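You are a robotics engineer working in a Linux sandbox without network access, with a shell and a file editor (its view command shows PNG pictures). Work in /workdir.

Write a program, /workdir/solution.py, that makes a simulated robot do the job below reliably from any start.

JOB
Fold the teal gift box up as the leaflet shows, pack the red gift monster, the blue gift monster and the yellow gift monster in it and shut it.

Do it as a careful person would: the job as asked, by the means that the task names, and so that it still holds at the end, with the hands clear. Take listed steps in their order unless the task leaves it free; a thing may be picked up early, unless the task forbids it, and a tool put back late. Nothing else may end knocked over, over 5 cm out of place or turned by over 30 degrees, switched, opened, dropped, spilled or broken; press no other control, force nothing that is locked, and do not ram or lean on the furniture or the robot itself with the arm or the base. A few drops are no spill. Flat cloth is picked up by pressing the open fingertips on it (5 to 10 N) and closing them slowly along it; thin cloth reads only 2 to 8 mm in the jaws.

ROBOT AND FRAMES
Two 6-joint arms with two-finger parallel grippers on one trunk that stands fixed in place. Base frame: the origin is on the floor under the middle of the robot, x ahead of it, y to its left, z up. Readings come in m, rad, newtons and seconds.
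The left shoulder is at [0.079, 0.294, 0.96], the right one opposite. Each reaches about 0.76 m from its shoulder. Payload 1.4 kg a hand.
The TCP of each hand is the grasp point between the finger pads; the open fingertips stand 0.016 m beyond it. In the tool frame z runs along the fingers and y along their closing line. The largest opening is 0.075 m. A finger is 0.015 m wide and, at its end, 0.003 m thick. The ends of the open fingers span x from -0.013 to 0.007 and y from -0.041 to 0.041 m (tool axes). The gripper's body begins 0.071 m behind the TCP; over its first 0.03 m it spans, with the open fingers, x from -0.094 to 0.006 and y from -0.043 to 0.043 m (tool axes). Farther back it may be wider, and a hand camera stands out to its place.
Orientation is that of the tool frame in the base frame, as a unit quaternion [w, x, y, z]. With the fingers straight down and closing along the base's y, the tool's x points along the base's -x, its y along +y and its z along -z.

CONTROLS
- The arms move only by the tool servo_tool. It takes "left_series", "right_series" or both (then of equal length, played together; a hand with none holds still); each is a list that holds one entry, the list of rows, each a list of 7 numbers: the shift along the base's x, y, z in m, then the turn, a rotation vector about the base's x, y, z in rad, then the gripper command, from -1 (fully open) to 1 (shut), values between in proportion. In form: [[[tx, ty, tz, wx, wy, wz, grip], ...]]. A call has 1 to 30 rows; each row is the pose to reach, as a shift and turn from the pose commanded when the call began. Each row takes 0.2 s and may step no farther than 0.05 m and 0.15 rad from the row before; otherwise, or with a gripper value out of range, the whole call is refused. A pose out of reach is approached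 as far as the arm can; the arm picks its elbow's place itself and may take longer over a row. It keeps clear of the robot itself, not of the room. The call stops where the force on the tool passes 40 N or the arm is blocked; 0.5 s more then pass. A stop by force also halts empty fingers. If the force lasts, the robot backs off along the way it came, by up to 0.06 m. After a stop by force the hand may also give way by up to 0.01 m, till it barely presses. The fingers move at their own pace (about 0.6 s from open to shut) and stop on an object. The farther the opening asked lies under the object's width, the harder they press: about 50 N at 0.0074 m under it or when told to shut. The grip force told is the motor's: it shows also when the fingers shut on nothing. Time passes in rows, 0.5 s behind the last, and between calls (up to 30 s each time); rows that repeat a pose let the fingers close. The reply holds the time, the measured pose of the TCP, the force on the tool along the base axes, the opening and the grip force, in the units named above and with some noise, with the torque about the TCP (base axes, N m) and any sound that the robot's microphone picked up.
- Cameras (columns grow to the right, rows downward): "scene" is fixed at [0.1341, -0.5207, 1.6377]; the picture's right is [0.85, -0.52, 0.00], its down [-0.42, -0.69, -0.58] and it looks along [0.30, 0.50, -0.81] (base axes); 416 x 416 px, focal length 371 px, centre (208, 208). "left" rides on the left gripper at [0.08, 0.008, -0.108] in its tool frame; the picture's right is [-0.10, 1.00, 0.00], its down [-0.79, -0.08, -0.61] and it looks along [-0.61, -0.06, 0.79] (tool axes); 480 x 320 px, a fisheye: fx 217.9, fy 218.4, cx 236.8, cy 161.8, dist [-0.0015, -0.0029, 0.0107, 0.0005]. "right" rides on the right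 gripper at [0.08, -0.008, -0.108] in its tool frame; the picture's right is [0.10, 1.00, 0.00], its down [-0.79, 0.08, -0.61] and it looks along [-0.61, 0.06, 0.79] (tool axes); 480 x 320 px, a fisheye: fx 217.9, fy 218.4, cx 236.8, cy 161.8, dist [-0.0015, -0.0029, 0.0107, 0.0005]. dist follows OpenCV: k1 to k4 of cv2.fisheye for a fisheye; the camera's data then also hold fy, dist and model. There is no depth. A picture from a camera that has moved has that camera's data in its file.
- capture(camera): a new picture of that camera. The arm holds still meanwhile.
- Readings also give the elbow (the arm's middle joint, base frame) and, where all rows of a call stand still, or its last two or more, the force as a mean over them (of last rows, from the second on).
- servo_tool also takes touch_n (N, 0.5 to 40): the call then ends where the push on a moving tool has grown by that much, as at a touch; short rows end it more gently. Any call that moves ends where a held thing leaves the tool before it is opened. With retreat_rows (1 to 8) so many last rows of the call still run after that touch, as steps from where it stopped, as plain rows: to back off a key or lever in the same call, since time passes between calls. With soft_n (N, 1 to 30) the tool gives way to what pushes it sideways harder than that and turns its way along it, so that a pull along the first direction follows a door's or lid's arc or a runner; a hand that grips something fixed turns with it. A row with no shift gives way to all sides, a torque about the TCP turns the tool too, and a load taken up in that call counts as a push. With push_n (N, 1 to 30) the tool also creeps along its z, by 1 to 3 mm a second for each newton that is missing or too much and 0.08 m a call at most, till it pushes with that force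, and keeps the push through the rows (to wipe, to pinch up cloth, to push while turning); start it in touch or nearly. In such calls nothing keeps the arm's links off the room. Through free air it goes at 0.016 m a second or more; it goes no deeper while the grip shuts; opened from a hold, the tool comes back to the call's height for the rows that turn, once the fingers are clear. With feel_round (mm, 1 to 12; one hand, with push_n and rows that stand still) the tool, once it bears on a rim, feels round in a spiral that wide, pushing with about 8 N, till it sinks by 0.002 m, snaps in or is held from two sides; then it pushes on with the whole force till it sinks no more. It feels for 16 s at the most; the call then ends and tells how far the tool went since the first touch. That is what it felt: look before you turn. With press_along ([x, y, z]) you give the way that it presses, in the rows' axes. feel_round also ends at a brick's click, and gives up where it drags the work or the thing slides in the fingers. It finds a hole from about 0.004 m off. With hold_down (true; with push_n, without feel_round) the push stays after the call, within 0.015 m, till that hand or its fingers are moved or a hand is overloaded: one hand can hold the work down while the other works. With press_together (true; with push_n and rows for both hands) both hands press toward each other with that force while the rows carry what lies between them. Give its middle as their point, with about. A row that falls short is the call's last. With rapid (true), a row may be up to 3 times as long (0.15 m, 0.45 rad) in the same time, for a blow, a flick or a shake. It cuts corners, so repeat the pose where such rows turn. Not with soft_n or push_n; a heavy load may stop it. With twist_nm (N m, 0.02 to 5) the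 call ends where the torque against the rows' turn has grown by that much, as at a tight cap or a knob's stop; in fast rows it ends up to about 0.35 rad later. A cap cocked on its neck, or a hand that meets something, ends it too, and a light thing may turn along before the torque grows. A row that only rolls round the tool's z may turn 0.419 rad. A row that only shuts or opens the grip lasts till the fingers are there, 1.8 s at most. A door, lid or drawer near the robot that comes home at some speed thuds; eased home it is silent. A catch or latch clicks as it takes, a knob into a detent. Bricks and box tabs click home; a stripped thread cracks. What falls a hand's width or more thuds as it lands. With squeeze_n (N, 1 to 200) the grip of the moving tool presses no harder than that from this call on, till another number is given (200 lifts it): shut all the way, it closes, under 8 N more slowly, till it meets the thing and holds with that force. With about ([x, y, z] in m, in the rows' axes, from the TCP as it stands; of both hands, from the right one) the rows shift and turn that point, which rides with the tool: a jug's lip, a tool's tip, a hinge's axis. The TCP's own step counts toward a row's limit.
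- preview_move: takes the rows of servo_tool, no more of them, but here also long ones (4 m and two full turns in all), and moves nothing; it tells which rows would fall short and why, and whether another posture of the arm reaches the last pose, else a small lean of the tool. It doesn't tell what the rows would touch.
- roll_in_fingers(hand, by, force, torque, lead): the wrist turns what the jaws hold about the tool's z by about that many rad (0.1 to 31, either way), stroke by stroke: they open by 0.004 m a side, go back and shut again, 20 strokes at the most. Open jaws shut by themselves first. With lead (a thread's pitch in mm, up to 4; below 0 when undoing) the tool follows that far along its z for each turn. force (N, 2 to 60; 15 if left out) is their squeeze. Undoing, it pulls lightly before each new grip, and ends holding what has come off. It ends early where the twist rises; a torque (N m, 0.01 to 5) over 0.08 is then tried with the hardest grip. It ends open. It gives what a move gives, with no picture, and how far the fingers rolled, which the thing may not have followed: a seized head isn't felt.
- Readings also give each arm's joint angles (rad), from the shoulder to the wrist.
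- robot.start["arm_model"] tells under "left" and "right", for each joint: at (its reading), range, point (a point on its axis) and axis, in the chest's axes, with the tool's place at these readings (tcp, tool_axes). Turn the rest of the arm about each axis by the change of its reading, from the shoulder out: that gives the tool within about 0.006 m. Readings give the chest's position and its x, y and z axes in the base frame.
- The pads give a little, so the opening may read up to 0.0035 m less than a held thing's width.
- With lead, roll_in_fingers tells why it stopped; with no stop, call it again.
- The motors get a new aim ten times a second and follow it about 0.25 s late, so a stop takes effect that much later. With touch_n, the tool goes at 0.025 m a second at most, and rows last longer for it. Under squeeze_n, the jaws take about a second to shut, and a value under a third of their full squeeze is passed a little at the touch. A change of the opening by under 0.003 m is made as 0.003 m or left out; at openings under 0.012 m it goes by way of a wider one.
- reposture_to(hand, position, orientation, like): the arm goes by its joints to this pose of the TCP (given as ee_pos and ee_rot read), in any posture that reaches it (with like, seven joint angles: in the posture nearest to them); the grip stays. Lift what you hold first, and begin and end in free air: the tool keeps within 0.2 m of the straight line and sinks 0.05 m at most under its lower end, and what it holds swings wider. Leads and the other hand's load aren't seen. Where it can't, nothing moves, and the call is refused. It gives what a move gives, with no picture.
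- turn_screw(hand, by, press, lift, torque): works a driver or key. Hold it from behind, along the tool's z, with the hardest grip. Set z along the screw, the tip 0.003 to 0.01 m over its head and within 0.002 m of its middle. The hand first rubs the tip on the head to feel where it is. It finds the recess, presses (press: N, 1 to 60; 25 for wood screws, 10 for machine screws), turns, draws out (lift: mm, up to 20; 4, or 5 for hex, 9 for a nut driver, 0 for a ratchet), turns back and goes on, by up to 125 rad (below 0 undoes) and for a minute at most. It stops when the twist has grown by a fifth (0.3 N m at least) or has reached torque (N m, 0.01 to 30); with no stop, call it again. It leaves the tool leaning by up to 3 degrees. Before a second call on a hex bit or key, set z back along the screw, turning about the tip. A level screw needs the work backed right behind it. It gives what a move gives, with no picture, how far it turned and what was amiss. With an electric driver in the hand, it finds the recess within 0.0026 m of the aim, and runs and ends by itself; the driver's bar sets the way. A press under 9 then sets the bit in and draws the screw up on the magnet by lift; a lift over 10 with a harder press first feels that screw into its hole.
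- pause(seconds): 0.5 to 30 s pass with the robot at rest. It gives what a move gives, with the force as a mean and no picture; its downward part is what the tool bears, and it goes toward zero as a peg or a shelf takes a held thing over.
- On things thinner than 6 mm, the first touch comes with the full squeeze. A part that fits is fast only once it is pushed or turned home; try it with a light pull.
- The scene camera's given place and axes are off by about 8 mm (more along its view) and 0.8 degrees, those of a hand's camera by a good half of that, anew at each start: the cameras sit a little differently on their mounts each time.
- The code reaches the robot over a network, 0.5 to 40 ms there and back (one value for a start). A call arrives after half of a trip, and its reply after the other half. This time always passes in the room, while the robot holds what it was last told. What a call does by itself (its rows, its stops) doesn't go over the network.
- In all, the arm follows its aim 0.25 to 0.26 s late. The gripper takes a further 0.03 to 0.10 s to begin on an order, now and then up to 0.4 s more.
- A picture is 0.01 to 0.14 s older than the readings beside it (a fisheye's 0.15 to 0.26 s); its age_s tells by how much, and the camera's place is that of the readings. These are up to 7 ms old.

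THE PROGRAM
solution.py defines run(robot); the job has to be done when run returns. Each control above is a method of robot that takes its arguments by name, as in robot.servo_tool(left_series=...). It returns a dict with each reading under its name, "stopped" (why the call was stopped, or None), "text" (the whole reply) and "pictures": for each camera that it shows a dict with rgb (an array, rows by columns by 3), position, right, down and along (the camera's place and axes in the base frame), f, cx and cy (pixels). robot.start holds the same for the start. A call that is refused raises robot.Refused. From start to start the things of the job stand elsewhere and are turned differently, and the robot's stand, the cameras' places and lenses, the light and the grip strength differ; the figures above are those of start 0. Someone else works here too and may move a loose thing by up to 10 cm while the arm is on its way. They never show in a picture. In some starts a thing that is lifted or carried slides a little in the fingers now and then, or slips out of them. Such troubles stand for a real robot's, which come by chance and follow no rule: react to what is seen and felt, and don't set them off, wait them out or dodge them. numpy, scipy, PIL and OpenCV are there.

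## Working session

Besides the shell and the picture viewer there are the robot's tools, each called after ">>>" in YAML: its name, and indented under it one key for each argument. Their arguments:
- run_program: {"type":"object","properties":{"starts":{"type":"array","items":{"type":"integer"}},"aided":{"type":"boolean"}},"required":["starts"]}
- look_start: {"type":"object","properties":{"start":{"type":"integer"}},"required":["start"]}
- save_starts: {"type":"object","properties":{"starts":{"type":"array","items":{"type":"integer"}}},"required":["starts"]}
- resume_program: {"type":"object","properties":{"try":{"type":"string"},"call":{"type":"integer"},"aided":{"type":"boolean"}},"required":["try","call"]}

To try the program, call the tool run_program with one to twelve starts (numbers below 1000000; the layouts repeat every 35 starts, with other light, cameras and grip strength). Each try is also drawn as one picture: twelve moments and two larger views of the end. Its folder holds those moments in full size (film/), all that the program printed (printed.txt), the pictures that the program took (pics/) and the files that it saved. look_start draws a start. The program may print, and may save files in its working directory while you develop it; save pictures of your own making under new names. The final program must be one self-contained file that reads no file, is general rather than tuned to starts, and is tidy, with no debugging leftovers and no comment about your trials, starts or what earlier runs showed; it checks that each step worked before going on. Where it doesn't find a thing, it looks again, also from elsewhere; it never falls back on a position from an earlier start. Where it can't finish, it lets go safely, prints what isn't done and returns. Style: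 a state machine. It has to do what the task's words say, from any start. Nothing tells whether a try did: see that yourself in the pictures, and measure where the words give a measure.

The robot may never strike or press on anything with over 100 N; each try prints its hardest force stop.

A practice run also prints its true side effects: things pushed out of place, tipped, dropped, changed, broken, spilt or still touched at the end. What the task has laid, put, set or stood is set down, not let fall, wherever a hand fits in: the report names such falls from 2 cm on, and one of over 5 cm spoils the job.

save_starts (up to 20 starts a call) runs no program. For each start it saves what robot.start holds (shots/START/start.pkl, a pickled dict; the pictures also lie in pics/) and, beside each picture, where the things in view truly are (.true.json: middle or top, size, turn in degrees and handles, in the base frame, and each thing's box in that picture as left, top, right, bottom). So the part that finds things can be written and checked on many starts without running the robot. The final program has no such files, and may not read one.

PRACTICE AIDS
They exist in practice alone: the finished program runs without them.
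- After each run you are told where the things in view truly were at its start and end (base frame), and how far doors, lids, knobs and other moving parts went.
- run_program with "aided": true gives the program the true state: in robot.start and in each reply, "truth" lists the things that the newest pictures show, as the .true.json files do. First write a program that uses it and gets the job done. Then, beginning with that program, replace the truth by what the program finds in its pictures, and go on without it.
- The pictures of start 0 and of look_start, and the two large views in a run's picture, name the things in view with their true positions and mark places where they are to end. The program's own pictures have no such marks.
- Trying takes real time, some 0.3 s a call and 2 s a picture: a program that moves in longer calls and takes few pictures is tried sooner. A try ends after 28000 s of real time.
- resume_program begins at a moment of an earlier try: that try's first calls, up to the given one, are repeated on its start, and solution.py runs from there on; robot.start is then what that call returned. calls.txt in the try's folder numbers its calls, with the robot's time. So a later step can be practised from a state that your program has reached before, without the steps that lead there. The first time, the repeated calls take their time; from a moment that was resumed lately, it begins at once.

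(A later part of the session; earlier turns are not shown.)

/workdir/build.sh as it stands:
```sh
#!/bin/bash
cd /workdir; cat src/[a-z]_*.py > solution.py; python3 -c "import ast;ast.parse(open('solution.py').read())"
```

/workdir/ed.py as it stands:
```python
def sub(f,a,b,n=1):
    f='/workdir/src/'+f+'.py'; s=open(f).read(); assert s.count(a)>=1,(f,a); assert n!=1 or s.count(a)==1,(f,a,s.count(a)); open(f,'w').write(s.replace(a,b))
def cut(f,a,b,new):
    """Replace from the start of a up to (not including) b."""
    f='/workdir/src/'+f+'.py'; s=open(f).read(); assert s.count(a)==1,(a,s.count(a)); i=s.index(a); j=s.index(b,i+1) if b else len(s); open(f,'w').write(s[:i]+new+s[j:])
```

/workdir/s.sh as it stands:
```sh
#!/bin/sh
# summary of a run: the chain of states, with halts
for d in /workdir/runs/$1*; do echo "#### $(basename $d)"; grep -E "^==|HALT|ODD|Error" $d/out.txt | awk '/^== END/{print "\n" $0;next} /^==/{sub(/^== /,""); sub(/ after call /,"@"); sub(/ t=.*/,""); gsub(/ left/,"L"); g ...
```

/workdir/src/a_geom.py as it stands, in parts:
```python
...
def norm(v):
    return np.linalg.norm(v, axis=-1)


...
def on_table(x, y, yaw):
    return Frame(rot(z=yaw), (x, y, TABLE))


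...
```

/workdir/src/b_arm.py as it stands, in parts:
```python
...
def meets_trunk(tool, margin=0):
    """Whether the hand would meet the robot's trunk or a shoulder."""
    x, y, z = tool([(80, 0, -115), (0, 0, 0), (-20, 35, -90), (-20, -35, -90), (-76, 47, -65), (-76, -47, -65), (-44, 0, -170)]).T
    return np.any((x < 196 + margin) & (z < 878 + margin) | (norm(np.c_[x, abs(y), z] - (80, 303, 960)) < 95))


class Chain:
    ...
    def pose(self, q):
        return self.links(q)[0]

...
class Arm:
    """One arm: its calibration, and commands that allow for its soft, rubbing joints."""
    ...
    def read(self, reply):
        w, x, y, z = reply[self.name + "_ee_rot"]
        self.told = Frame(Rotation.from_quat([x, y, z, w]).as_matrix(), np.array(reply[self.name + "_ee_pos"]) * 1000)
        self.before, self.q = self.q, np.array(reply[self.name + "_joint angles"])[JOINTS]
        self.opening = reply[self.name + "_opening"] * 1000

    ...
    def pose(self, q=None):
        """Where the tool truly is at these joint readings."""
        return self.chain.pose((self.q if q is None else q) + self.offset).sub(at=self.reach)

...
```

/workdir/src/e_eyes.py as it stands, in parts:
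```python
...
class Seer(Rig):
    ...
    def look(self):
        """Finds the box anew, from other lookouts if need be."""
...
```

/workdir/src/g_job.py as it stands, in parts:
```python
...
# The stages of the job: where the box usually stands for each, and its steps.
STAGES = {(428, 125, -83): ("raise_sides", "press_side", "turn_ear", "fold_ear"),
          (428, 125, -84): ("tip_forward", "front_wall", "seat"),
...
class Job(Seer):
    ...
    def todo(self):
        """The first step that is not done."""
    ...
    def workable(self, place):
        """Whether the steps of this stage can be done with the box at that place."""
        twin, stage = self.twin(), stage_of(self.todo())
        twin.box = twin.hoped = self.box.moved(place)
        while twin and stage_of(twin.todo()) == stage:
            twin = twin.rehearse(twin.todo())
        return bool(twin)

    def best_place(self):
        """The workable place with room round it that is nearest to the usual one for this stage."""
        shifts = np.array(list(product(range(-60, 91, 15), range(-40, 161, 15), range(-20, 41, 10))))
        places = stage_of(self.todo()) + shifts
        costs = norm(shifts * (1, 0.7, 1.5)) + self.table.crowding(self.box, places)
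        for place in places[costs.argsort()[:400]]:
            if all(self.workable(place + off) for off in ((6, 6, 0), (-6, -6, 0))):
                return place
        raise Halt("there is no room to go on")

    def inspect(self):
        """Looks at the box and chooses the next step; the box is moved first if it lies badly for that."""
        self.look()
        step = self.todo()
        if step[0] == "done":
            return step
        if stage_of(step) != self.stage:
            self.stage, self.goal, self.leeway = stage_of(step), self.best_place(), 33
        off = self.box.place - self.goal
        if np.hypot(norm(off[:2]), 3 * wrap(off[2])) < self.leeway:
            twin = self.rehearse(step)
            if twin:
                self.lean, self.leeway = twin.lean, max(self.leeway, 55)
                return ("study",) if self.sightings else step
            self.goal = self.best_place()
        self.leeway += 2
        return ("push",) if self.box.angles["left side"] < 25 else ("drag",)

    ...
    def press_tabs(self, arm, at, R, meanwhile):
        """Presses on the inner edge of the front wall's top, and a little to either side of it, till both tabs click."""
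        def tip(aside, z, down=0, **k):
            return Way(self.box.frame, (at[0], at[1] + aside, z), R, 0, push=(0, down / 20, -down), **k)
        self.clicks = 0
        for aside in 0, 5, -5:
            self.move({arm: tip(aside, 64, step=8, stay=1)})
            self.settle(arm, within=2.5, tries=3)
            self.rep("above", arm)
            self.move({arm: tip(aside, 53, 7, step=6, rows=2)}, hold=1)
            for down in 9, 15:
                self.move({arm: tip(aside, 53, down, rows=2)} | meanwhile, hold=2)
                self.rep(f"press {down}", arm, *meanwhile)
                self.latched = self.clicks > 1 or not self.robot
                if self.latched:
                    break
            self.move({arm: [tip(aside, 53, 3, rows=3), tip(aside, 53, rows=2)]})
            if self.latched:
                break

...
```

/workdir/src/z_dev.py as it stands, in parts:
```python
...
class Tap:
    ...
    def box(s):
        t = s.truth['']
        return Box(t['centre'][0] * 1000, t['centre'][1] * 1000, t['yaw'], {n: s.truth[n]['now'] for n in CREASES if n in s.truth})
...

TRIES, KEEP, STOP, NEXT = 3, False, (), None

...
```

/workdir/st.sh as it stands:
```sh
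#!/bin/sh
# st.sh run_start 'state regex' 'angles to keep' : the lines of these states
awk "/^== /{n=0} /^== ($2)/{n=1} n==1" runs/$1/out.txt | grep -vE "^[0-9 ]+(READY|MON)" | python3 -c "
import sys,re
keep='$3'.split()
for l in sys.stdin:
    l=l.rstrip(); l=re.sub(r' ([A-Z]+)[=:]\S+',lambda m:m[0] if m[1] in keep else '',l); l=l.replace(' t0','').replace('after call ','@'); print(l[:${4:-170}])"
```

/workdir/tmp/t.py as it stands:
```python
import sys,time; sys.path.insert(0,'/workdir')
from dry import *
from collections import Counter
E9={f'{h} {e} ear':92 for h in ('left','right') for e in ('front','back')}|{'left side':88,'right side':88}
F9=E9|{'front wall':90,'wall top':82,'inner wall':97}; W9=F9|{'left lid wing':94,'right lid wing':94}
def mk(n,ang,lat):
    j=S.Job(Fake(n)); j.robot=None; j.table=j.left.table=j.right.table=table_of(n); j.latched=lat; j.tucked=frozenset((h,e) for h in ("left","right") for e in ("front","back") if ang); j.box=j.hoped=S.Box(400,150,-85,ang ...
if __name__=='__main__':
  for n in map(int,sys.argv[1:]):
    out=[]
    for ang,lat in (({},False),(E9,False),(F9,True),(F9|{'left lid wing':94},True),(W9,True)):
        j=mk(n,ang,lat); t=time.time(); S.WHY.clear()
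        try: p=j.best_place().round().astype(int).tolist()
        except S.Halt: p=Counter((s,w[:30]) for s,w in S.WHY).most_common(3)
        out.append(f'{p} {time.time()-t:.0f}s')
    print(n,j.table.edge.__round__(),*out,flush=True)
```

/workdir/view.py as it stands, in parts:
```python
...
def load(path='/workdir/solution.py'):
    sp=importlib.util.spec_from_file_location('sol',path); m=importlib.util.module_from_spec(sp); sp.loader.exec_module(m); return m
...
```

```bash
cd /workdir; cat > tmp/e3.py <<'E'
import sys; sys.path.insert(0,'/workdir')
from ed import *
sub('b_arm','(-76, 47, -65), (-76, -47, -65)','(-80, 27, -65), (-80, -27, -65)')
sub('g_job','''        self.clicks = 0
        for aside''','''        for aside''')
sub('g_job','''        self.look()
        step = self.todo()''','''        self.look()
        if self.box.angles["front wall"] < 70:
            self.latched, self.clicks = False, 0
        step = self.todo()''')
sub('z_dev','TRIES, KEEP, STOP, NEXT = 3, False, (), None','TRIES, KEEP, STOP, NEXT = 3, False, ("raise_wing",), None')
E
python3 tmp/e3.py; sh build.sh; cd tmp; python3 t.py 26 18 6 17
```

```text
26 110 [368, 130, -93] 13s [383, 130, -94] 70s [340, 125, -90] 0s [340, 130, -90] 0s [400, 55, -10] 2s
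18 190 [413, 220, -73] 15s [413, 175, -74] 1s [340, 155, -70] 0s [295, 175, -70] 11s [385, 115, -10] 3s
6 250 [428, 130, -83] 2s [428, 130, -84] 1s [340, 125, -90] 0s [340, 130, -90] 0s [400, 55, -10] 1s
17 250 [428, 130, -83] 2s [428, 130, -84] 1s [340, 125, -90] 0s [340, 145, -90] 1s [400, 55, -10] 2s
```

```bash
cd /workdir; cat > tmp/e4.py <<'E'
import sys; sys.path.insert(0,'/workdir')
from ed import *
sub('g_job','''        for place in places[costs.argsort()[:400]]:
            if all(self.workable(place + off) for off in ((6, 6, 0), (-6, -6, 0))):
                return place
''','''        for _ in range(400):
            place = places[costs.argmin()]
            if all(self.workable(place + off) for off in ((6, 6, 0), (-6, -6, 0))):
                return place
            costs[costs.argmin()] = np.inf
            costs[norm((places - place) / (12, 50, 15)) < 1] *= 1.15
''')
E
python3 tmp/e4.py; sh build.sh; cd tmp; python3 t.py 26 18 0 33
```

```text
26 110 [368, 130, -93] 11s [383, 130, -94] 48s [340, 125, -90] 0s [340, 130, -90] 0s [400, 55, -10] 4s
18 190 [368, 220, -83] 28s [413, 175, -74] 1s [340, 155, -70] 1s [295, 190, -80] 4s [400, 130, -10] 4s
0 335 [428, 160, -83] 13s [473, 145, -84] 1s [385, 125, -80] 1s [385, 190, -100] 10s [430, 70, 0] 1s
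33 240 [428, 130, -83] 2s [428, 130, -84] 1s [340, 125, -90] 0s [340, 130, -90] 0s [400, 55, -10] 2s
```

>>> run_program:
  starts: [26,0,18,7,14,31]
  aided: true

```text
start 26: the program ran to its end; ended at 432 s after 242 calls; force stops 0; side effects: none; picture: runs/085_start26/film.png
truly, at the start (base frame, m): teal gift box middle [0.387, 0.177, 0.741], turned 72.0 degrees; gift monster middle [0.319, -0.275, 0.76], turned 27.0 degrees; teal gift box inside top [0.386, 0.177, 0.743], turned 72.0 degrees; gift monster middle [0.283, -0.203, 0.759], turned 27.0 degrees; gift monster middle [0.246, -0.132, 0.76], turned 27.0 degrees; teal gift box left back ear middle [0.258, 0.1, 0.741], turned to 0.0 degrees (shut 90.0, open 0.0); teal gift box left side middle [0.351, 0.069, 0.741], turned to 0.0 degrees (shut 90.0, open 0.0); gift tray middle [0.283, -0.204, 0.745], turned 27.0 degrees; teal gift box left lid wing middle [0.169, 0.141, 0.741], turned to 0.0 degrees (shut 90.0, open 0.0); teal gift box back wall middle [0.294, 0.208, 0.741], turned to -0.0 degrees (shut 90.0, open 0.0); teal gift box left front ear middle [0.446, 0.037, 0.741], turned to -0.0 degrees (shut 90.0, open 0.0); teal gift box lid middle [0.205, 0.238, 0.741], turned to -0.0 degrees (shut 90.0, open 0.0); teal gift box front wall middle [0.481, 0.145, 0.741], turned to -0.0 degrees (shut 90.0, open 0.0); teal gift box wall top middle [0.507, 0.137, 0.741], turned to -0.0 degrees (shut 90.0, open 0.0); teal gift box lid flap middle [0.121, 0.266, 0.741], turned to -0.0 degrees (shut 90.0, open 0.0); teal gift box right back ear middle [0.33, 0.315, 0.741], turned to 0.0 degrees (shut 90.0, open 0.0)
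truly, at the end (base frame, m): teal gift box middle [0.343, 0.12, 0.742], turned -91.0 degrees; gift monster middle [0.319, -0.275, 0.76], turned 27.0 degrees; teal gift box inside top [0.344, 0.12, 0.743], turned -91.0 degrees; gift monster middle [0.283, -0.203, 0.759], turned 27.0 degrees; gift monster middle [0.246, -0.132, 0.76], turned 27.0 degrees; teal gift box right side middle [0.341, 0.03, 0.766], turned to 89.2 degrees (shut 90.0, open 0.0); teal gift box left side middle [0.344, 0.208, 0.766], turned to 91.6 degrees (shut 90.0, open 0.0); teal gift box right back ear middle [0.411, 0.057, 0.766], turned to 93.2 degrees (shut 90.0, open 0.0); teal gift box left back ear middle [0.414, 0.18, 0.765], turned to 91.1 degrees (shut 90.0, open 0.0); teal gift box wall top middle [0.272, 0.121, 0.791], turned to 82.4 degrees (shut 90.0, open 0.0); teal gift box inner wall middle [0.275, 0.121, 0.767], turned to 96.6 degrees (shut 90.0, open 0.0); teal gift box front wall middle [0.268, 0.121, 0.766], turned to 89.5 degrees (shut 90.0, open 0.0); teal gift box back wall middle [0.441, 0.118, 0.742], turned to -0.0 degrees (shut 90.0, open 0.0); gift tray middle [0.283, -0.204, 0.745], turned 27.0 degrees; teal gift box left lid wing middle [0.539, 0.22, 0.742], turned to 0.5 degrees (shut 90.0, open 0.0); teal gift box right lid wing middle [0.536, 0.014, 0.742], turned to 1.2 degrees (shut 90.0, open 0.0)
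truly, parts that move: teal gift box left back ear turns from 90 (shut) to 0 (open) degrees: 0 at the start, -78 to 172.1 on the way, 91.1 at the end; teal gift box left side turns from 90 (shut) to 0 (open) degrees: 0 at the start, -2.9 to 160.9 on the way, 91.6 at the end; teal gift box left lid wing turns from 90 (shut) to 0 (open) degrees: 0 at the start, 0 to 0.6 on the way, 0.5 at the end; teal gift box back wall turns from 90 (shut) to 0 (open) degrees: -0 at the start, -1.8 to 3.3 on the way, -0 at the end; teal gift box left front ear turns from 90 (shut) to 0 (open) degrees: -0 at the start, -78 to 172 on the way, 89.6 at the end; teal gift box lid turns from 90 (shut) to 0 (open) degrees: -0 at the start, -0.3 to 1.4 on the way, 1.2 at the end; teal gift box front wall turns from 90 (shut) to 0 (open) degrees: -0 at the start, -0 to 90.6 on the way, 89.5 at the end; teal gift box wall top turns from 90 (shut) to 0 (open) degrees: -0 at the start, -0 to 97.7 on the way, 82.4 at the end

start 0: the program ran to its end; ended at 497 s after 294 calls; force stops 1, the hardest at 40 N; side effects: none; picture: runs/085_start0/film.png
truly, at the start (base frame, m): teal gift box middle [0.521, 0.232, 0.741], turned -28.0 degrees; gift monster middle [0.586, -0.062, 0.76], turned 111.0 degrees; teal gift box inside top [0.522, 0.233, 0.743], turned -28.0 degrees; gift monster middle [0.51, -0.091, 0.759], turned 111.0 degrees; gift monster middle [0.436, -0.12, 0.76], turned 111.0 degrees; teal gift box left front ear middle [0.374, 0.197, 0.741], turned to -0.0 degrees (shut 90.0, open 0.0); teal gift box left side middle [0.421, 0.285, 0.741], turned to 0.0 degrees (shut 90.0, open 0.0); teal gift box front wall middle [0.474, 0.145, 0.741], turned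 to -0.0 degrees (shut 90.0, open 0.0); teal gift box wall top middle [0.461, 0.12, 0.741], turned to -0.0 degrees (shut 90.0, open 0.0); teal gift box inner wall middle [0.448, 0.096, 0.741], turned to -0.0 degrees (shut 90.0, open 0.0); teal gift box left back ear middle [0.467, 0.372, 0.741], turned to 0.0 degrees (shut 90.0, open 0.0); teal gift box back wall middle [0.567, 0.319, 0.741], turned to -0.0 degrees (shut 90.0, open 0.0); teal gift box right front ear middle [0.574, 0.09, 0.741], turned to -0.0 degrees (shut 90.0, open 0.0); teal gift box right side middle [0.621, 0.178, 0.741], turned to 0.0 degrees (shut 90.0, open 0.0); teal gift box left lid wing middle [0.522, 0.453, 0.741], turned to 0.0 degrees (shut 90.0, open 0.0); teal gift box right back ear middle [0.667, 0.265, 0.741], turned to 0.0 degrees (shut 90.0, open 0.0)
truly, at the end (base frame, m): teal gift box middle [0.399, 0.119, 0.742], turned -82.0 degrees; gift monster middle [0.586, -0.062, 0.76], turned 111.0 degrees; teal gift box inside top [0.401, 0.119, 0.743], turned -82.0 degrees; gift monster middle [0.51, -0.091, 0.759], turned 111.0 degrees; gift monster middle [0.436, -0.12, 0.76], turned 111.0 degrees; teal gift box right side middle [0.412, 0.03, 0.766], turned to 88.9 degrees (shut 90.0, open 0.0); teal gift box left side middle [0.386, 0.206, 0.766], turned to 91.6 degrees (shut 90.0, open 0.0); teal gift box left back ear middle [0.46, 0.189, 0.765], turned to 90.9 degrees (shut 90.0, open 0.0); teal gift box wall top middle [0.329, 0.109, 0.791], turned to 83.4 degrees (shut 90.0, open 0.0); teal gift box right back ear middle [0.477, 0.068, 0.767], turned to 90.7 degrees (shut 90.0, open 0.0); teal gift box inner wall middle [0.332, 0.109, 0.767], turned to 95.7 degrees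 (shut 90.0, open 0.0); teal gift box front wall middle [0.325, 0.108, 0.766], turned to 89.4 degrees (shut 90.0, open 0.0); gift tray middle [0.511, -0.091, 0.745], turned 111.0 degrees; teal gift box back wall middle [0.497, 0.133, 0.742], turned to -0.1 degrees (shut 90.0, open 0.0); teal gift box left lid wing middle [0.577, 0.249, 0.742], turned to 0.5 degrees (shut 90.0, open 0.0); teal gift box lid middle [0.589, 0.147, 0.742], turned to 0.1 degrees (shut 90.0, open 0.0)
truly, parts that move: teal gift box left front ear turns from 90 (shut) to 0 (open) degrees: -0 at the start, -77.9 to 172 on the way, 89.6 at the end; teal gift box left side turns from 90 (shut) to 0 (open) degrees: 0 at the start, -0.2 to 160.9 on the way, 91.6 at the end; teal gift box front wall turns from 90 (shut) to 0 (open) degrees: -0 at the start, -0.6 to 90.9 on the way, 89.4 at the end; teal gift box wall top turns from 90 (shut) to 0 (open) degrees: -0 at the start, -0 to 98 on the way, 83.4 at the end; teal gift box inner wall turns from 90 (shut) to 0 (open) degrees: -0 at the start, -0 to 109.6 on the way, 95.7 at the end; teal gift box left back ear turns from 90 (shut) to 0 (open) degrees: 0 at the start, -77.9 to 172.1 on the way, 90.9 at the end; teal gift box back wall turns from 90 (shut) to 0 (open) degrees: -0 at the start, -1.8 to 2.7 on the way, -0.1 at the end; teal gift box right front ear turns from 90 (shut) to 0 (open) degrees: -0 at the start, -61.3 to 172 on the way, 89.6 at the end

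start 18: the program ran to its end; ended at 307 s after 197 calls; force stops 1, the hardest at 40 N; side effects: none; picture: runs/085_start18/film.png
truly, at the start (base frame, m): teal gift box middle [0.415, 0.254, 0.741], turned -105.0 degrees; gift monster middle [0.424, -0.103, 0.76], turned -51.0 degrees; teal gift box inside top [0.416, 0.253, 0.743], turned -105.0 degrees; gift monster middle [0.487, -0.052, 0.759], turned -51.0 degrees; gift monster middle [0.549, -0.002, 0.76], turned -51.0 degrees; teal gift box front wall middle [0.319, 0.279, 0.741], turned to -0.0 degrees (shut 90.0, open 0.0); teal gift box right front ear middle [0.289, 0.17, 0.741], turned to -0.0 degrees (shut 90.0, open 0.0); teal gift box wall top middle [0.292, 0.286, 0.741], turned to -0.0 degrees (shut 90.0, open 0.0); teal gift box inner wall middle [0.266, 0.293, 0.741], turned to 0.0 degrees (shut 90.0, open 0.0); teal gift box right side middle [0.385, 0.144, 0.741], turned to 0.0 degrees (shut 90.0, open 0.0); teal gift box left front ear middle [0.347, 0.389, 0.741], turned to -0.0 degrees (shut 90.0, open 0.0); teal gift box left side middle [0.444, 0.363, 0.741], turned to 0.0 degrees (shut 90.0, open 0.0); teal gift box back wall middle [0.51, 0.228, 0.741], turned to -0.0 degrees (shut 90.0, open 0.0); teal gift box right back ear middle [0.48, 0.119, 0.741], turned to 0.0 degrees (shut 90.0, open 0.0); teal gift box left back ear middle [0.539, 0.338, 0.741], turned to 0.0 degrees (shut 90.0, open 0.0); orange jumper middle [0.613, -0.337, 0.769], its own corners (two of the hem, then the upper outer ends) [[0.719, -0.344, 0.744], [0.515, -0.407, 0.743], [0.559, -0.348, 0.743], [0.61, -0.286, 0.743]], the middle of its top edge [0.644, -0.391, 0.741], 17%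 lying open
truly, at the end (base frame, m): teal gift box middle [0.423, 0.231, 0.741], turned -83.0 degrees; gift monster middle [0.424, -0.103, 0.76], turned -51.0 degrees; teal gift box inside top [0.425, 0.232, 0.743], turned -83.0 degrees; gift monster middle [0.487, -0.052, 0.759], turned -51.0 degrees; gift monster middle [0.549, -0.002, 0.76], turned -51.0 degrees; teal gift box right side middle [0.435, 0.14, 0.766], turned to 82.1 degrees (shut 90.0, open 0.0); teal gift box right back ear middle [0.528, 0.164, 0.767], turned to 27.0 degrees (shut 90.0, open 0.0); teal gift box left back ear middle [0.484, 0.303, 0.768], turned to 92.4 degrees (shut 90.0, open 0.0); teal gift box right front ear middle [0.362, 0.16, 0.77], turned to 92.8 degrees (shut 90.0, open 0.0); teal gift box left side middle [0.411, 0.321, 0.766], turned to 86.2 degrees (shut 90.0, open 0.0); teal gift box left lid wing middle [0.603, 0.359, 0.742], turned to 0.5 degrees (shut 90.0, open 0.0); teal gift box left front ear middle [0.346, 0.283, 0.768], turned to 92.8 degrees (shut 90.0, open 0.0); gift tray middle [0.486, -0.053, 0.745], turned -51.0 degrees; teal gift box back wall middle [0.521, 0.244, 0.742], turned to 0.0 degrees (shut 90.0, open 0.0); teal gift box front wall middle [0.325, 0.219, 0.742], turned to 0.6 degrees (shut 90.0, open 0.0); teal gift box right lid wing middle [0.63, 0.155, 0.742], turned to 1.2 degrees (shut 90.0, open 0.0)
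truly, parts that move: teal gift box front wall turns from 90 (shut) to 0 (open) degrees: -0 at the start, -0 to 1.9 on the way, 0.6 at the end; teal gift box right front ear turns from 90 (shut) to 0 (open) degrees: -0 at the start, -24 to 172 on the way, 92.8 at the end; teal gift box wall top turns from 90 (shut) to 0 (open) degrees: -0 at the start, -0.1 to -0 on the way, -0.1 at the end; teal gift box inner wall turns from 90 (shut) to 0 (open) degrees: 0 at the start, 0 to 0.1 on the way, 0.1 at the end; teal gift box right side turns from 90 (shut) to 0 (open) degrees: 0 at the start, -0.3 to 145 on the way, 82.1 at the end; teal gift box left front ear turns from 90 (shut) to 0 (open) degrees: -0 at the start, -78.5 to 172 on the way, 92.8 at the end; teal gift box left side turns from 90 (shut) to 0 (open) degrees: 0 at the start, 0 to 161.2 on the way, 86.2 at the end; teal gift box back wall turns from 90 (shut) to 0 (open) degrees: -0 at the start, -1.8 to 2.8 on the way, 0 at the end

start 7: the program ran to its end; ended at 366 s after 233 calls; force stops 1, the hardest at 40 N; side effects: none; picture: runs/085_start7/film.png
truly, at the start (base frame, m): teal gift box middle [0.507, 0.162, 0.741], turned 2.0 degrees; gift monster middle [0.514, -0.096, 0.76], turned 177.0 degrees; teal gift box inside top [0.507, 0.163, 0.743], turned 2.0 degrees; gift monster middle [0.509, -0.177, 0.759], turned 177.0 degrees; gift monster middle [0.505, -0.257, 0.76], turned 177.0 degrees; teal gift box left front ear middle [0.397, 0.058, 0.741], turned to -0.0 degrees (shut 90.0, open 0.0); teal gift box left side middle [0.393, 0.158, 0.741], turned to 0.0 degrees (shut 90.0, open 0.0); gift tray middle [0.51, -0.176, 0.745], turned 177.0 degrees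; teal gift box left back ear middle [0.39, 0.256, 0.741], turned to 0.0 degrees (shut 90.0, open 0.0); teal gift box front wall middle [0.51, 0.063, 0.741], turned to -0.0 degrees (shut 90.0, open 0.0); teal gift box wall top middle [0.511, 0.035, 0.741], turned to -0.0 degrees (shut 90.0, open 0.0); teal gift box inner wall middle [0.512, 0.008, 0.741], turned to -0.0 degrees (shut 90.0, open 0.0); teal gift box back wall middle [0.503, 0.26, 0.741], turned to -0.0 degrees (shut 90.0, open 0.0); teal gift box left lid wing middle [0.397, 0.353, 0.741], turned to 0.0 degrees (shut 90.0, open 0.0); teal gift box right front ear middle [0.624, 0.066, 0.741], turned to -0.0 degrees (shut 90.0, open 0.0); teal gift box right side middle [0.62, 0.166, 0.741], turned to 0.0 degrees (shut 90.0, open 0.0)
truly, at the end (base frame, m): teal gift box middle [0.386, 0.125, 0.742], turned -90.0 degrees; gift monster middle [0.514, -0.096, 0.76], turned 177.0 degrees; teal gift box inside top [0.388, 0.125, 0.743], turned -90.0 degrees; gift monster middle [0.509, -0.177, 0.759], turned 177.0 degrees; gift monster middle [0.505, -0.257, 0.76], turned 177.0 degrees; teal gift box right side middle [0.387, 0.035, 0.766], turned to 88.9 degrees (shut 90.0, open 0.0); teal gift box left side middle [0.386, 0.213, 0.766], turned to 91.6 degrees (shut 90.0, open 0.0); teal gift box right front ear middle [0.315, 0.064, 0.767], turned to 89.6 degrees (shut 90.0, open 0.0); teal gift box right back ear middle [0.456, 0.063, 0.767], turned to 91.4 degrees (shut 90.0, open 0.0); teal gift box left back ear middle [0.456, 0.186, 0.765], turned to 91.0 degrees (shut 90.0, open 0.0); teal gift box wall top middle [0.315, 0.124, 0.791], turned to 84.4 degrees (shut 90.0, open 0.0); teal gift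 box inner wall middle [0.319, 0.124, 0.767], turned to 94.8 degrees (shut 90.0, open 0.0); teal gift box front wall middle [0.312, 0.124, 0.766], turned to 89.4 degrees (shut 90.0, open 0.0); teal gift box back wall middle [0.485, 0.125, 0.742], turned to -0.2 degrees (shut 90.0, open 0.0); teal gift box left lid wing middle [0.581, 0.229, 0.742], turned to 0.3 degrees (shut 90.0, open 0.0); gift tray middle [0.51, -0.176, 0.745], turned 177.0 degrees
truly, parts that move: teal gift box left front ear turns from 90 (shut) to 0 (open) degrees: -0 at the start, -76.3 to 172 on the way, 89.6 at the end; teal gift box left side turns from 90 (shut) to 0 (open) degrees: 0 at the start, -1.2 to 160.5 on the way, 91.6 at the end; teal gift box left back ear turns from 90 (shut) to 0 (open) degrees: 0 at the start, -76.2 to 172.1 on the way, 91 at the end; teal gift box front wall turns from 90 (shut) to 0 (open) degrees: -0 at the start, -0 to 90.6 on the way, 89.4 at the end; teal gift box wall top turns from 90 (shut) to 0 (open) degrees: -0 at the start, -0 to 98.3 on the way, 84.4 at the end; teal gift box inner wall turns from 90 (shut) to 0 (open) degrees: -0 at the start, -0.1 to 107.5 on the way, 94.8 at the end; teal gift box back wall turns from 90 (shut) to 0 (open) degrees: -0 at the start, -1.8 to 3 on the way, -0.2 at the end; teal gift box left lid wing turns from 90 (shut) to 0 (open) degrees: 0 at the start, 0 to 0.4 on the way, 0.3 at the end

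start 14: the program ran to its end; ended at 310 s after 202 calls; force stops 0; side effects: none; picture: runs/085_start14/film.png
truly, at the start (base frame, m): teal gift box middle [0.435, 0.276, 0.741], turned -85.0 degrees; gift monster middle [0.485, -0.117, 0.76], turned 103.0 degrees; teal gift box inside top [0.437, 0.276, 0.743], turned -85.0 degrees; gift monster middle [0.406, -0.136, 0.759], turned 104.0 degrees; gift monster middle [0.329, -0.155, 0.76], turned 104.0 degrees; teal gift box right front ear middle [0.345, 0.155, 0.741], turned to -0.0 degrees (shut 90.0, open 0.0); teal gift box front wall middle [0.337, 0.268, 0.741], turned to -0.0 degrees (shut 90.0, open 0.0); teal gift box wall top middle [0.309, 0.266, 0.741], turned to -0.0 degrees (shut 90.0, open 0.0); teal gift box inner wall middle [0.282, 0.264, 0.741], turned to -0.0 degrees (shut 90.0, open 0.0); teal gift box right side middle [0.444, 0.163, 0.741], turned to 0.0 degrees (shut 90.0, open 0.0); teal gift box left front ear middle [0.327, 0.381, 0.741], turned to -0.0 degrees (shut 90.0, open 0.0); teal gift box left side middle [0.426, 0.39, 0.741], turned to 0.0 degrees (shut 90.0, open 0.0); teal gift box right back ear middle [0.542, 0.171, 0.741], turned to 0.0 degrees (shut 90.0, open 0.0); teal gift box back wall middle [0.534, 0.284, 0.741], turned to -0.0 degrees (shut 90.0, open 0.0); teal gift box left back ear middle [0.524, 0.397, 0.741], turned to 0.0 degrees (shut 90.0, open 0.0); orange jumper middle [0.663, -0.387, 0.769], its own corners (two of the hem, then the upper outer ends) [[0.769, -0.394, 0.744], [0.565, -0.457, 0.743], [0.609, -0.398, 0.743], [0.66, -0.336, 0.743]], the middle of its top edge [0.694, -0.441, 0.741], 17% lying open
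truly, at the end (base frame, m): teal gift box middle [0.341, 0.132, 0.742], turned -89.0 degrees; gift monster middle [0.485, -0.117, 0.76], turned 103.0 degrees; teal gift box inside top [0.343, 0.132, 0.743], turned -89.0 degrees; gift monster middle [0.406, -0.136, 0.759], turned 104.0 degrees; gift monster middle [0.329, -0.155, 0.76], turned 104.0 degrees; teal gift box right side middle [0.343, 0.042, 0.766], turned to 88.8 degrees (shut 90.0, open 0.0); teal gift box left side middle [0.339, 0.22, 0.766], turned to 91.6 degrees (shut 90.0, open 0.0); teal gift box right front ear middle [0.272, 0.07, 0.767], turned to 89.6 degrees (shut 90.0, open 0.0); teal gift box right back ear middle [0.413, 0.071, 0.767], turned to 91.2 degrees (shut 90.0, open 0.0); teal gift box left back ear middle [0.41, 0.194, 0.765], turned to 90.9 degrees (shut 90.0, open 0.0); teal gift box wall top middle [0.27, 0.13, 0.791], turned to 81.9 degrees (shut 90.0, open 0.0); teal gift box inner wall middle [0.274, 0.13, 0.767], turned to 97.2 degrees (shut 90.0, open 0.0); teal gift box front wall middle [0.267, 0.13, 0.766], turned to 89.5 degrees (shut 90.0, open 0.0); gift tray middle [0.407, -0.136, 0.745], turned 104.0 degrees; teal gift box back wall middle [0.44, 0.134, 0.742], turned to -0.3 degrees (shut 90.0, open 0.0); teal gift box left lid wing middle [0.534, 0.239, 0.742], turned to 0.5 degrees (shut 90.0, open 0.0)
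truly, parts that move: teal gift box right front ear turns from 90 (shut) to 0 (open) degrees: -0 at the start, -48.6 to 172 on the way, 89.6 at the end; teal gift box front wall turns from 90 (shut) to 0 (open) degrees: -0 at the start, -0 to 91.1 on the way, 89.5 at the end; teal gift box wall top turns from 90 (shut) to 0 (open) degrees: -0 at the start, -0 to 96.4 on the way, 81.9 at the end; teal gift box inner wall turns from 90 (shut) to 0 (open) degrees: -0 at the start, -0 to 108 on the way, 97.2 at the end; teal gift box right side turns from 90 (shut) to 0 (open) degrees: 0 at the start, -0.1 to 152.9 on the way, 88.8 at the end; teal gift box left front ear turns from 90 (shut) to 0 (open) degrees: -0 at the start, -77.4 to 172 on the way, 89.6 at the end; teal gift box left side turns from 90 (shut) to 0 (open) degrees: 0 at the start, -1.4 to 160.8 on the way, 91.6 at the end; teal gift box right back ear turns from 90 (shut) to 0 (open) degrees: 0 at the start, -48.5 to 172.1 on the way, 91.2 at the end

start 31: the program ran to its end; ended at 239 s after 118 calls; force stops 0; side effects: none; picture: runs/085_start31/film.png
truly, at the start (base frame, m): teal gift box middle [0.481, 0.178, 0.741], turned -63.0 degrees; gift monster middle [0.649, -0.056, 0.76], turned 139.0 degrees; teal gift box inside top [0.483, 0.179, 0.743], turned -63.0 degrees; gift monster middle [0.596, -0.118, 0.759], turned 139.0 degrees; gift monster middle [0.544, -0.178, 0.76], turned 139.0 degrees; teal gift box left front ear middle [0.341, 0.235, 0.741], turned to -0.0 degrees (shut 90.0, open 0.0); teal gift box front wall middle [0.393, 0.134, 0.741], turned to -0.0 degrees (shut 90.0, open 0.0); teal gift box wall top middle [0.368, 0.121, 0.741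], turned to -0.0 degrees (shut 90.0, open 0.0); teal gift box inner wall middle [0.343, 0.109, 0.741], turned to -0.0 degrees (shut 90.0, open 0.0); teal gift box left side middle [0.43, 0.279, 0.741], turned to 0.0 degrees (shut 90.0, open 0.0); teal gift box left back ear middle [0.518, 0.323, 0.741], turned to 0.0 degrees (shut 90.0, open 0.0); teal gift box right front ear middle [0.442, 0.032, 0.741], turned to -0.0 degrees (shut 90.0, open 0.0); teal gift box back wall middle [0.569, 0.222, 0.741], turned to -0.0 degrees (shut 90.0, open 0.0); teal gift box right side middle [0.532, 0.076, 0.741], turned to 0.0 degrees (shut 90.0, open 0.0); teal gift box right back ear middle [0.62, 0.12, 0.741], turned to 0.0 degrees (shut 90.0, open 0.0); teal gift box left lid wing middle [0.61, 0.357, 0.741], turned to 0.0 degrees (shut 90.0, open 0.0)
truly, at the end (base frame, m): teal gift box middle [0.403, 0.117, 0.742], turned -47.0 degrees; gift monster middle [0.649, -0.056, 0.76], turned 139.0 degrees; teal gift box inside top [0.404, 0.118, 0.743], turned -47.0 degrees; gift monster middle [0.596, -0.118, 0.759], turned 139.0 degrees; gift monster middle [0.544, -0.178, 0.76], turned 139.0 degrees; teal gift box right front ear middle [0.408, -0.034, 0.742], turned to 0.1 degrees (shut 90.0, open 0.0); teal gift box wall top middle [0.311, 0.03, 0.741], turned to 0.0 degrees (shut 90.0, open 0.0); teal gift box front wall middle [0.331, 0.049, 0.742], turned to -0.0 degrees (shut 90.0, open 0.0); teal gift box left back ear middle [0.397, 0.267, 0.742], turned to 0.0 degrees (shut 90.0, open 0.0); teal gift box inner wall middle [0.291, 0.012, 0.742], turned to 0.0 degrees (shut 90.0, open 0.0); teal gift box left side middle [0.325, 0.2, 0.742], turned to 0.0 degrees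 (shut 90.0, open 0.0); teal gift box left lid wing middle [0.475, 0.326, 0.742], turned to 0.0 degrees (shut 90.0, open 0.0); teal gift box right side middle [0.481, 0.034, 0.742], turned to 0.0 degrees (shut 90.0, open 0.0); teal gift box back wall middle [0.475, 0.185, 0.741], turned to -0.0 degrees (shut 90.0, open 0.0); teal gift box lid middle [0.543, 0.249, 0.742], turned to 0.0 degrees (shut 90.0, open 0.0); teal gift box left front ear middle [0.253, 0.131, 0.742], turned to 0.0 degrees (shut 90.0, open 0.0)
truly, parts that move: teal gift box left front ear turns from 90 (shut) to 0 (open) degrees: -0 at the start, -0 to -0 on the way, 0 at the end; teal gift box front wall turns from 90 (shut) to 0 (open) degrees: -0 at the start, -0 to -0 on the way, -0 at the end; teal gift box wall top turns from 90 (shut) to 0 (open) degrees: -0 at the start, -0 to -0 on the way, 0 at the end; teal gift box inner wall turns from 90 (shut) to 0 (open) degrees: -0 at the start, -0 to -0 on the way, 0 at the end; teal gift box left side turns from 90 (shut) to 0 (open) degrees: 0 at the start, 0 to 0 on the way, 0 at the end; teal gift box left back ear turns from 90 (shut) to 0 (open) degrees: 0 at the start, 0 to 0.1 on the way, 0 at the end; teal gift box right front ear turns from 90 (shut) to 0 (open) degrees: -0 at the start, -0 to 0.1 on the way, 0.1 at the end; teal gift box back wall turns from 90 (shut) to 0 (open) degrees: -0 at the start, -0 to -0 on the way, -0 at the end
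```

```bash
cd /workdir; ./s.sh 085 1300 | sed 's/turn_ear/tE/g; s/fold_ear/fE/g; s/press_side/pS/g'
```

```text
#### 085_start0
survey@0 push@19 push@28 push@37 study@46 raise_sides@58 [ODD 78 stopped in row 2 (right hand): the force on the tool passed its limit at 40 N (the ] [HALT 78 the move was cut short (stopped in row 2 (right hand): the force on the tool passe] [ODD 81 {'left hand out of reach, approached as far as the arm can': 'row 3 (row 3: the arm] pSL@85 pSR@101 tELf@114 fELf@124 fELb@136 drag@150 tERf@159 fERf@169 fERb@181 drag@194 tip_forward@203 front_wall@212 [ODD 216 stopped in row 9 (right hand): the arm was blocked (hand on something outside); th] [HALT 216 the move was cut short (stopped in row 9 (right hand): the arm was blocked (hand ] drag@224 tip_forward@233 front_wall@242 [ODD 246 stopped in row 9 (right hand): the arm was blocked (hand on something outside); th] [HALT 246 the move was cut short (stopped in row 9 (right hand): the arm was blocked (hand ] drag@254 front_wall@263 [ODD 279 {'heard': 'click, click'}] drag@284 
== END ('raise_wing', 'left') after call 293 t=496.7 real=898 cpu=60 box [399 119 742] -82 t0 FW=89 WT=83 IW=96 LS=92 LFE=90? LBE=91 RS=89 RFE=90? RBE=91
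#### 085_start14
survey@0 push@19 study@28 raise_sides@40 pSL@63 pSR@77 tELf@90 fELf@100 fELb@112 tERf@125 fERf@135 fERb@148 tip_forward@161 front_wall@170 [ODD 188 {'heard': 'click, click'}] drag@193 
== END ('raise_wing', 'left') after call 202 t=310.4 real=595 cpu=20 box [341 132 742] -89 t0 FW=90 WT=82 IW=97 LS=92 LFE=90 LBE=91 RS=89 RFE=90 RBE=91
#### 085_start18
survey@0 push@19 push@28 study@37 raise_sides@49 pSL@72 pSR@85 tELf@100 fELf@110 fELb@122 tERf@134 fERf@144 fERb@156 [ODD 160 stopped in row 5 (right hand): the force on the tool passed its limit at 40 N (the] [HALT 160 the move was cut short (stopped in row 5 (right hand): the force on the tool pass] fERb@168 [ODD 176 stopped in row 7 (right hand): the held thing left the tool; the commanded pose is] fERb@184 fERb@197 
== END ('fE', 'right', 'back') after call 197 t=307.0 real=611 cpu=55 box [423 231 741] -83 t0 LS=86 LFE=93 LBE=92 RS=82 RFE=93 RBE=27
#### 085_start26
survey@0 push@19 push@28 push@37 push@46 push@55 study@64 raise_sides@79 pSL@102 pSR@116 tELf@130 fELf@140 fELb@152 tERf@165 fERf@175 fERb@187 tip_forward@201 front_wall@210 [ODD 228 {'heard': 'click, click'}] drag@233 
== END ('raise_wing', 'left') after call 242 t=431.7 real=800 cpu=89 box [343 120 742] -91 t0 FW=90 WT=82 IW=97 LS=92 LFE=90 LBE=91 RS=89 RFE=90 RBE=93
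#### 085_start31
survey@0 push@19 push@28 push@37 push@46 push@55 push@64 push@73 push@82 push@91 push@100 push@109 push@118 
== END ('push',) after call 118 t=238.9 real=454 cpu=104 box [403 117 742] -47 t0 
#### 085_start7
survey@0 push@19 [ODD 23 stopped in row 5 (left hand): the force on the tool passed its limit at 40 N (the r] [HALT 23 the move was cut short (stopped in row 5 (left hand): the force on the tool passed] push@31 push@40 study@49 raise_sides@61 pSL@84 pSR@98 tELf@112 fELf@122 fELb@134 tERf@147 fERf@157 fERb@170 drag@183 tip_forward@192 front_wall@201 [ODD 219 {'heard': 'click, click'}] drag@224 
== END ('raise_wing', 'left') after call 233 t=365.7 real=659 cpu=27 box [386 125 742] -90 t0 FW=89 WT=84 IW=95 LS=92 LFE=90 LBE=91 RS=89 RFE=90 RBE=91
```

```bash
cd /workdir; grep -E "^table|down |pushed|LOOK" runs/085_start31/out.txt | cut -c1-190 | sed -E 's/ t0//' | head -40; ./st.sh 085_start18 "fold_ear right back" "RS RBE" 150 | sed -E 's/box \[[^]]*\] //'
```

```text
table {'tray': array([ 585., -100.,   51.]), 'edge': np.int64(270), 'wall': np.int64(785), 'leaflet': np.int64(655)}
 19 LOOK [-22.4  13.7   1.8] 132985 0  | box [481 178 741] -63 
 23 down [-104  135    0] [  5. -11.   2.] -> [453. 185. -59.] goal [398 130 -63]: L tip(-126 141 1) err(-2 -3 1) F(0 1 -3) g0.0 | box [481 178 741] -63 
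 24 pushed: L tip(-113 124 4) err(-8 4 3) F(2 -3 -5) g0.0 | box [478 171 742] -62 
 28 LOOK [-22.3  14.6   1.8] 135225 0  | box [474 165 742] -60 
 32 down [-104  135    0] [  5. -11.   2.] -> [446. 171. -56.] goal [398 130 -63]: L tip(-125 142 1) err(-1 -3 1) F(0 1 -4) g0.0 | box [474 165 742] -60 
 33 pushed: L tip(-111 114 4) err(-6 -5 3) F(1 -3 -3) g0.0 | box [469 149 742] -58 
 37 LOOK [-21.2  13.9   1.8] 137635 0  | box [464 142 741] -55 
 41 down [-104  135    0] [  5. -11.   2.] -> [437. 148. -51.] goal [398 130 -63]: L tip(-126 141 1) err(-2 -3 1) F(0 0 -4) g0.0 | box [464 142 741] -55 
 42 pushed: L tip(-115 124 4) err(-10 3 3) F(2 -4 -3) g0.0 | box [462 135 741] -54 
 46 LOOK [-22.   13.7   2.6] 139907 0  | box [462 134 742] -54 
 50 down [-104  135    0] [  5. -11.   2.] -> [435. 139. -50.] goal [398 130 -63]: L tip(-126 141 1) err(-2 -3 1) F(0 0 -4) g0.0 | box [462 134 742] -54 
 51 pushed: L tip(-114 122 4) err(-9 2 3) F(2 -4 -3) g0.0 | box [459 125 741] -52 
 55 LOOK [-21.1  13.4   2.5] 141372 0  | box [459 124 742] -52 
 59 down [-104  135    0] [  5. -11.   2.] -> [433. 129. -48.] goal [398 130 -63]: L tip(-127 141 1) err(-3 -3 1) F(0 0 -3) g0.0 | box [459 124 742] -52 
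 60 pushed: L tip(-114 123 5) err(-10 3 4) F(2 -4 -3) g0.0 | box [457 116 742] -50 
 64 LOOK [-20.   13.6   2.2] 142470 0  | box [457 115 742] -50 
 68 down [-104  135    0] [  5. -11.   2.] -> [431. 120. -46.] goal [398 130 -63]: L tip(-127 142 2) err(-3 -3 2) F(1 0 -4) g0.0 | box [457 115 742] -50 
 69 pushed: L tip(-115 124 5) err(-10 4 3) F(2 -4 -4) g0.0 | box [456 109 742] -49 
 73 LOOK [-19.3  12.7   2.1] 143813 0  | box [455 106 742] -48 
 77 down [144  55   0] [-15.   0.   0.] -> [428. 128. -46.] goal [398 130 -63]: L tip(160 50 5) err(-5 -5 6) F(6 2 -8) g0.0 | box [455 106 742] -48 
 78 pushed: L tip(123 55 6) err(-6 -0 1) F(-2 -0 -2) g0.0 | box [444 120 742] -48 
 82 LOOK [-19.8  11.9   2.4] 140598 0  | box [442 121 742] -48 
 86 down [144  90   0] [-13.  -0.   1.] -> [416. 142. -44.] goal [398 130 -63]: L tip(162 84 4) err(-4 -6 4) F(3 1 -5) g0.0 | box [442 121 742] -48 
 87 pushed: L tip(125 94 6) err(-5 0 1) F(-2 0 -2) g0.0 | box [435 129 742] -46 
 91 LOOK [-21.3  12.    2.1] 142562 0  | box [435 129 742] -46 
 95 down [104 135   0] [-10. -11.  -1.] -> [402. 141. -45.] goal [398 130 -63]: L tip(121 138 3) err(-3 -6 4) F(2 1 -4) g0.0 | box [435 129 742] -46 
 96 pushed: L tip(103 123 7) err(7 1 4) F(-2 -2 -3) g0.0 | box [426 129 741] -47 
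100 LOOK [-21.   11.4   1.9] 142656 0  | box [423 129 741] -47 
104 down [104 135   0] [-10. -11.  -1.] -> [391. 141. -46.] goal [398 130 -63]: L tip(120 139 3) err(-3 -5 3) F(2 1 -5) g0.0 | box [423 129 741] -47 
105 pushed: L tip(104 123 7) err(7 0 4) F(-3 -3 -1) g0.0 | box [416 129 742] -48 
109 LOOK [-21.3  10.7   2.7] 141784 0  | box [413 129 742] -49 
113 down [-45 307   0] [  2. -12.   2.] -> [387. 136. -45.] goal [398 130 -63]: L tip(-48 326 2) err(-2 -3 2) F(1 2 -5) g0.0 | box [413 129 742] -49 
114 pushed: L tip(-53 295 6) err(-1 1 3) F(-2 -4 -0) g0.0 | box [406 120 741] -47 
118 LOOK [-21.1  10.6   2.6] 142879 0  | box [403 117 742] -47 
== fold_ear right back @156 t=255.8
   ODD 160 stopped in row 5 (right hand): the force on the tool passed its limit at 40 N (the readings are from after the stop); the commanded pose is
   HALT 160 the move was cut short (stopped in row 5 (right hand): the force on the tool passed its limit at 40 N (the readings are from after the sto
168 LOOK [ 21.9 -14.2  -1.8] 89665 65 | -83 RS=82 RBE=-5
== fold_ear right back @168 t=267.1
173 beside: R tip(131 111 24) err(-0 0 4) F(-0 1 -0) g29.9 | -83 RS=82 RBE=-5
174 begun: R tip(77 109 34) err(-6 -2 8) F(0 -1 0) g55.9 | -83 RS=82 RBE=54
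175 swept: R tip(90 52 20) err(0 -13 -7) F(-1 1 -1) g56.8 | -83 RS=82 RBE=23
   ODD 176 stopped in row 7 (right hand): the held thing left the tool; the commanded pose is now the measured one
177 pinched: R tip(104 46 28) err(2 -5 -6) F(-1 1 0) g2.1 | -83 RS=67 RBE=23
184 LOOK [ 17.4 -16.7  -1.5] 79404 0 | -83 RS=82 RBE=23
== fold_ear right back @184 t=288.3
189 beside: R tip(125 114 25) err(-0 4 5) F(-1 1 -1) g29.4 | -82 RS=82 RBE=23
190 begun: R tip(73 109 32) err(-10 -3 6) F(-0 -0 -1) g56.4 | -82 RS=78 RBE=62
191 swept: R tip(91 54 19) err(1 -11 -8) F(-3 3 -4) g56.4 | -82 RS=79 RBE=27
192 pinched: R tip(101 41 24) err(-0 -10 -10) F(1 0 2) g2.8 | -83 RS=67 RBE=27
197 LOOK [ 21.3 -14.9  -1.7] 82458 0  | -83 RS=82 RBE=27
== fold_ear right back @197 t=307.0
```

```bash
cd /workdir; cat > tmp/rb.py <<'E'
import sys,pickle,glob,re,numpy as np
sys.path.insert(0,'/workdir'); import solution as S
np.set_printoptions(precision=0,suppress=True,linewidth=220)
start=pickle.load(open('/workdir/shots/0/start.pkl','rb'))
for d in sorted(glob.glob('/workdir/runs/08[2-9]_*')):
    txt=open(d+'/out.txt').read()
    if 'fold_ear right back' not in txt: continue
    log={e['n']:e for e in pickle.load(open(d+'/log.pkl','rb'))}; looks=pickle.load(open(d+'/looks.pkl','rb'))
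    for m in re.finditer(r'== fold_ear right back after(?:.(?!\n==))*?(\d+) begun: (R tip\S+ \S+ \S+ err\S+ \S+ \S+).*?RBE=(\S+).*?swept: (R tip\S+ \S+ \S+ err\S+ \S+ \S+).*?RBE=(\S+)',txt,re.S):
        n=int(m[1]); e=log[n]; a=S.Arm('right',start); a.read(e['r']); a.offset=e['arms']['right']['offset']
        B=S.on_table(*[l for l in looks if l['n']<=n][-1]['box'][0]); z=a.pose().R[:,2]@B.R
        print(d[-9:],n,'r',round(S.norm(B((89,109,0))[:2]-a.shoulder)),'pitch',round(np.degrees(np.arcsin(z[1]))),m[2][2:],m[3],m[4][2:],m[5])
E
python3 tmp/rb.py
```

```text
82_start1 152 r 537 pitch 32 tip(78 107 28) err(-6 -3 2) 63 tip(86 56 28) err(-4 -8 -0) 140
2_start12 142 r 623 pitch 32 tip(77 106 29) err(-7 -4 3) 64 tip(86 55 26) err(-4 -8 -2) 141
2_start18 157 r 661 pitch 41 tip(82 106 25) err(-1 -6 -2) -17 tip(86 56 22) err(-3 -10 -6) -25
2_start18 170 r 651 pitch 36 tip(76 103 27) err(-7 -8 0) 9 tip(86 52 20) err(-4 -12 -8) 9
2_start22 170 r 621 pitch 32 tip(81 107 29) err(-3 -3 3) 57 tip(83 59 31) err(-7 -5 4) 128
82_start7 164 r 595 pitch 30 tip(79 96 20) err(-5 -14 -7) -17 tip(93 50 18) err(2 -13 -9) -17
82_start7 180 r 593 pitch 30 tip(79 96 20) err(-5 -14 -6) -17 tip(92 50 19) err(1 -13 -8) -17
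84_start0 162 r 672 pitch 42 tip(77 107 28) err(-6 -5 1) 64 tip(78 58 31) err(-11 -8 2) 120
84_start3 163 r 591 pitch 33 tip(79 107 28) err(-6 -3 3) 65 tip(88 59 29) err(-2 -5 1) 136
84_start7 143 r 609 pitch 33 tip(79 108 27) err(-5 -2 3) 63 tip(88 56 25) err(-2 -7 -2) 140
84_start9 148 r 566 pitch 33 tip(77 108 27) err(-7 -3 3) 61 tip(83 58 32) err(-7 -6 4) 129
85_start0 187 r 603 pitch 32 tip(76 109 26) err(-8 -2 2) 62 tip(84 56 31) err(-6 -8 3) 132
5_start14 154 r 592 pitch 32 tip(78 106 27) err(-6 -4 3) 67 tip(86 58 30) err(-4 -6 2) 132
5_start18 174 r 666 pitch 38 tip(77 109 34) err(-6 -2 8) 54 tip(90 52 20) err(0 -13 -7) 23
5_start18 190 r 665 pitch 38 tip(73 109 32) err(-10 -3 6) 62 tip(91 54 19) err(1 -11 -8) 27
5_start26 194 r 549 pitch 33 tip(77 110 27) err(-8 -1 2) 58 tip(80 59 34) err(-10 -4 6) 120
85_start7 176 r 605 pitch 32 tip(79 107 28) err(-5 -4 4) 66 tip(88 57 28) err(-2 -7 1) 139
```

```bash
cd /workdir/tmp; python3 at.py 085_start18:190+085_start7:176 80 100 30 2.2 90:5 0:80 2>&1 | tail -2; grep -n "begun" ../runs/085_start7/out.txt | tail -1 | cut -c1-60
```

```text
102:176 begun: R tip(79 107 28) err(-5 -4 4) F(-1 0 -2) g55.
```

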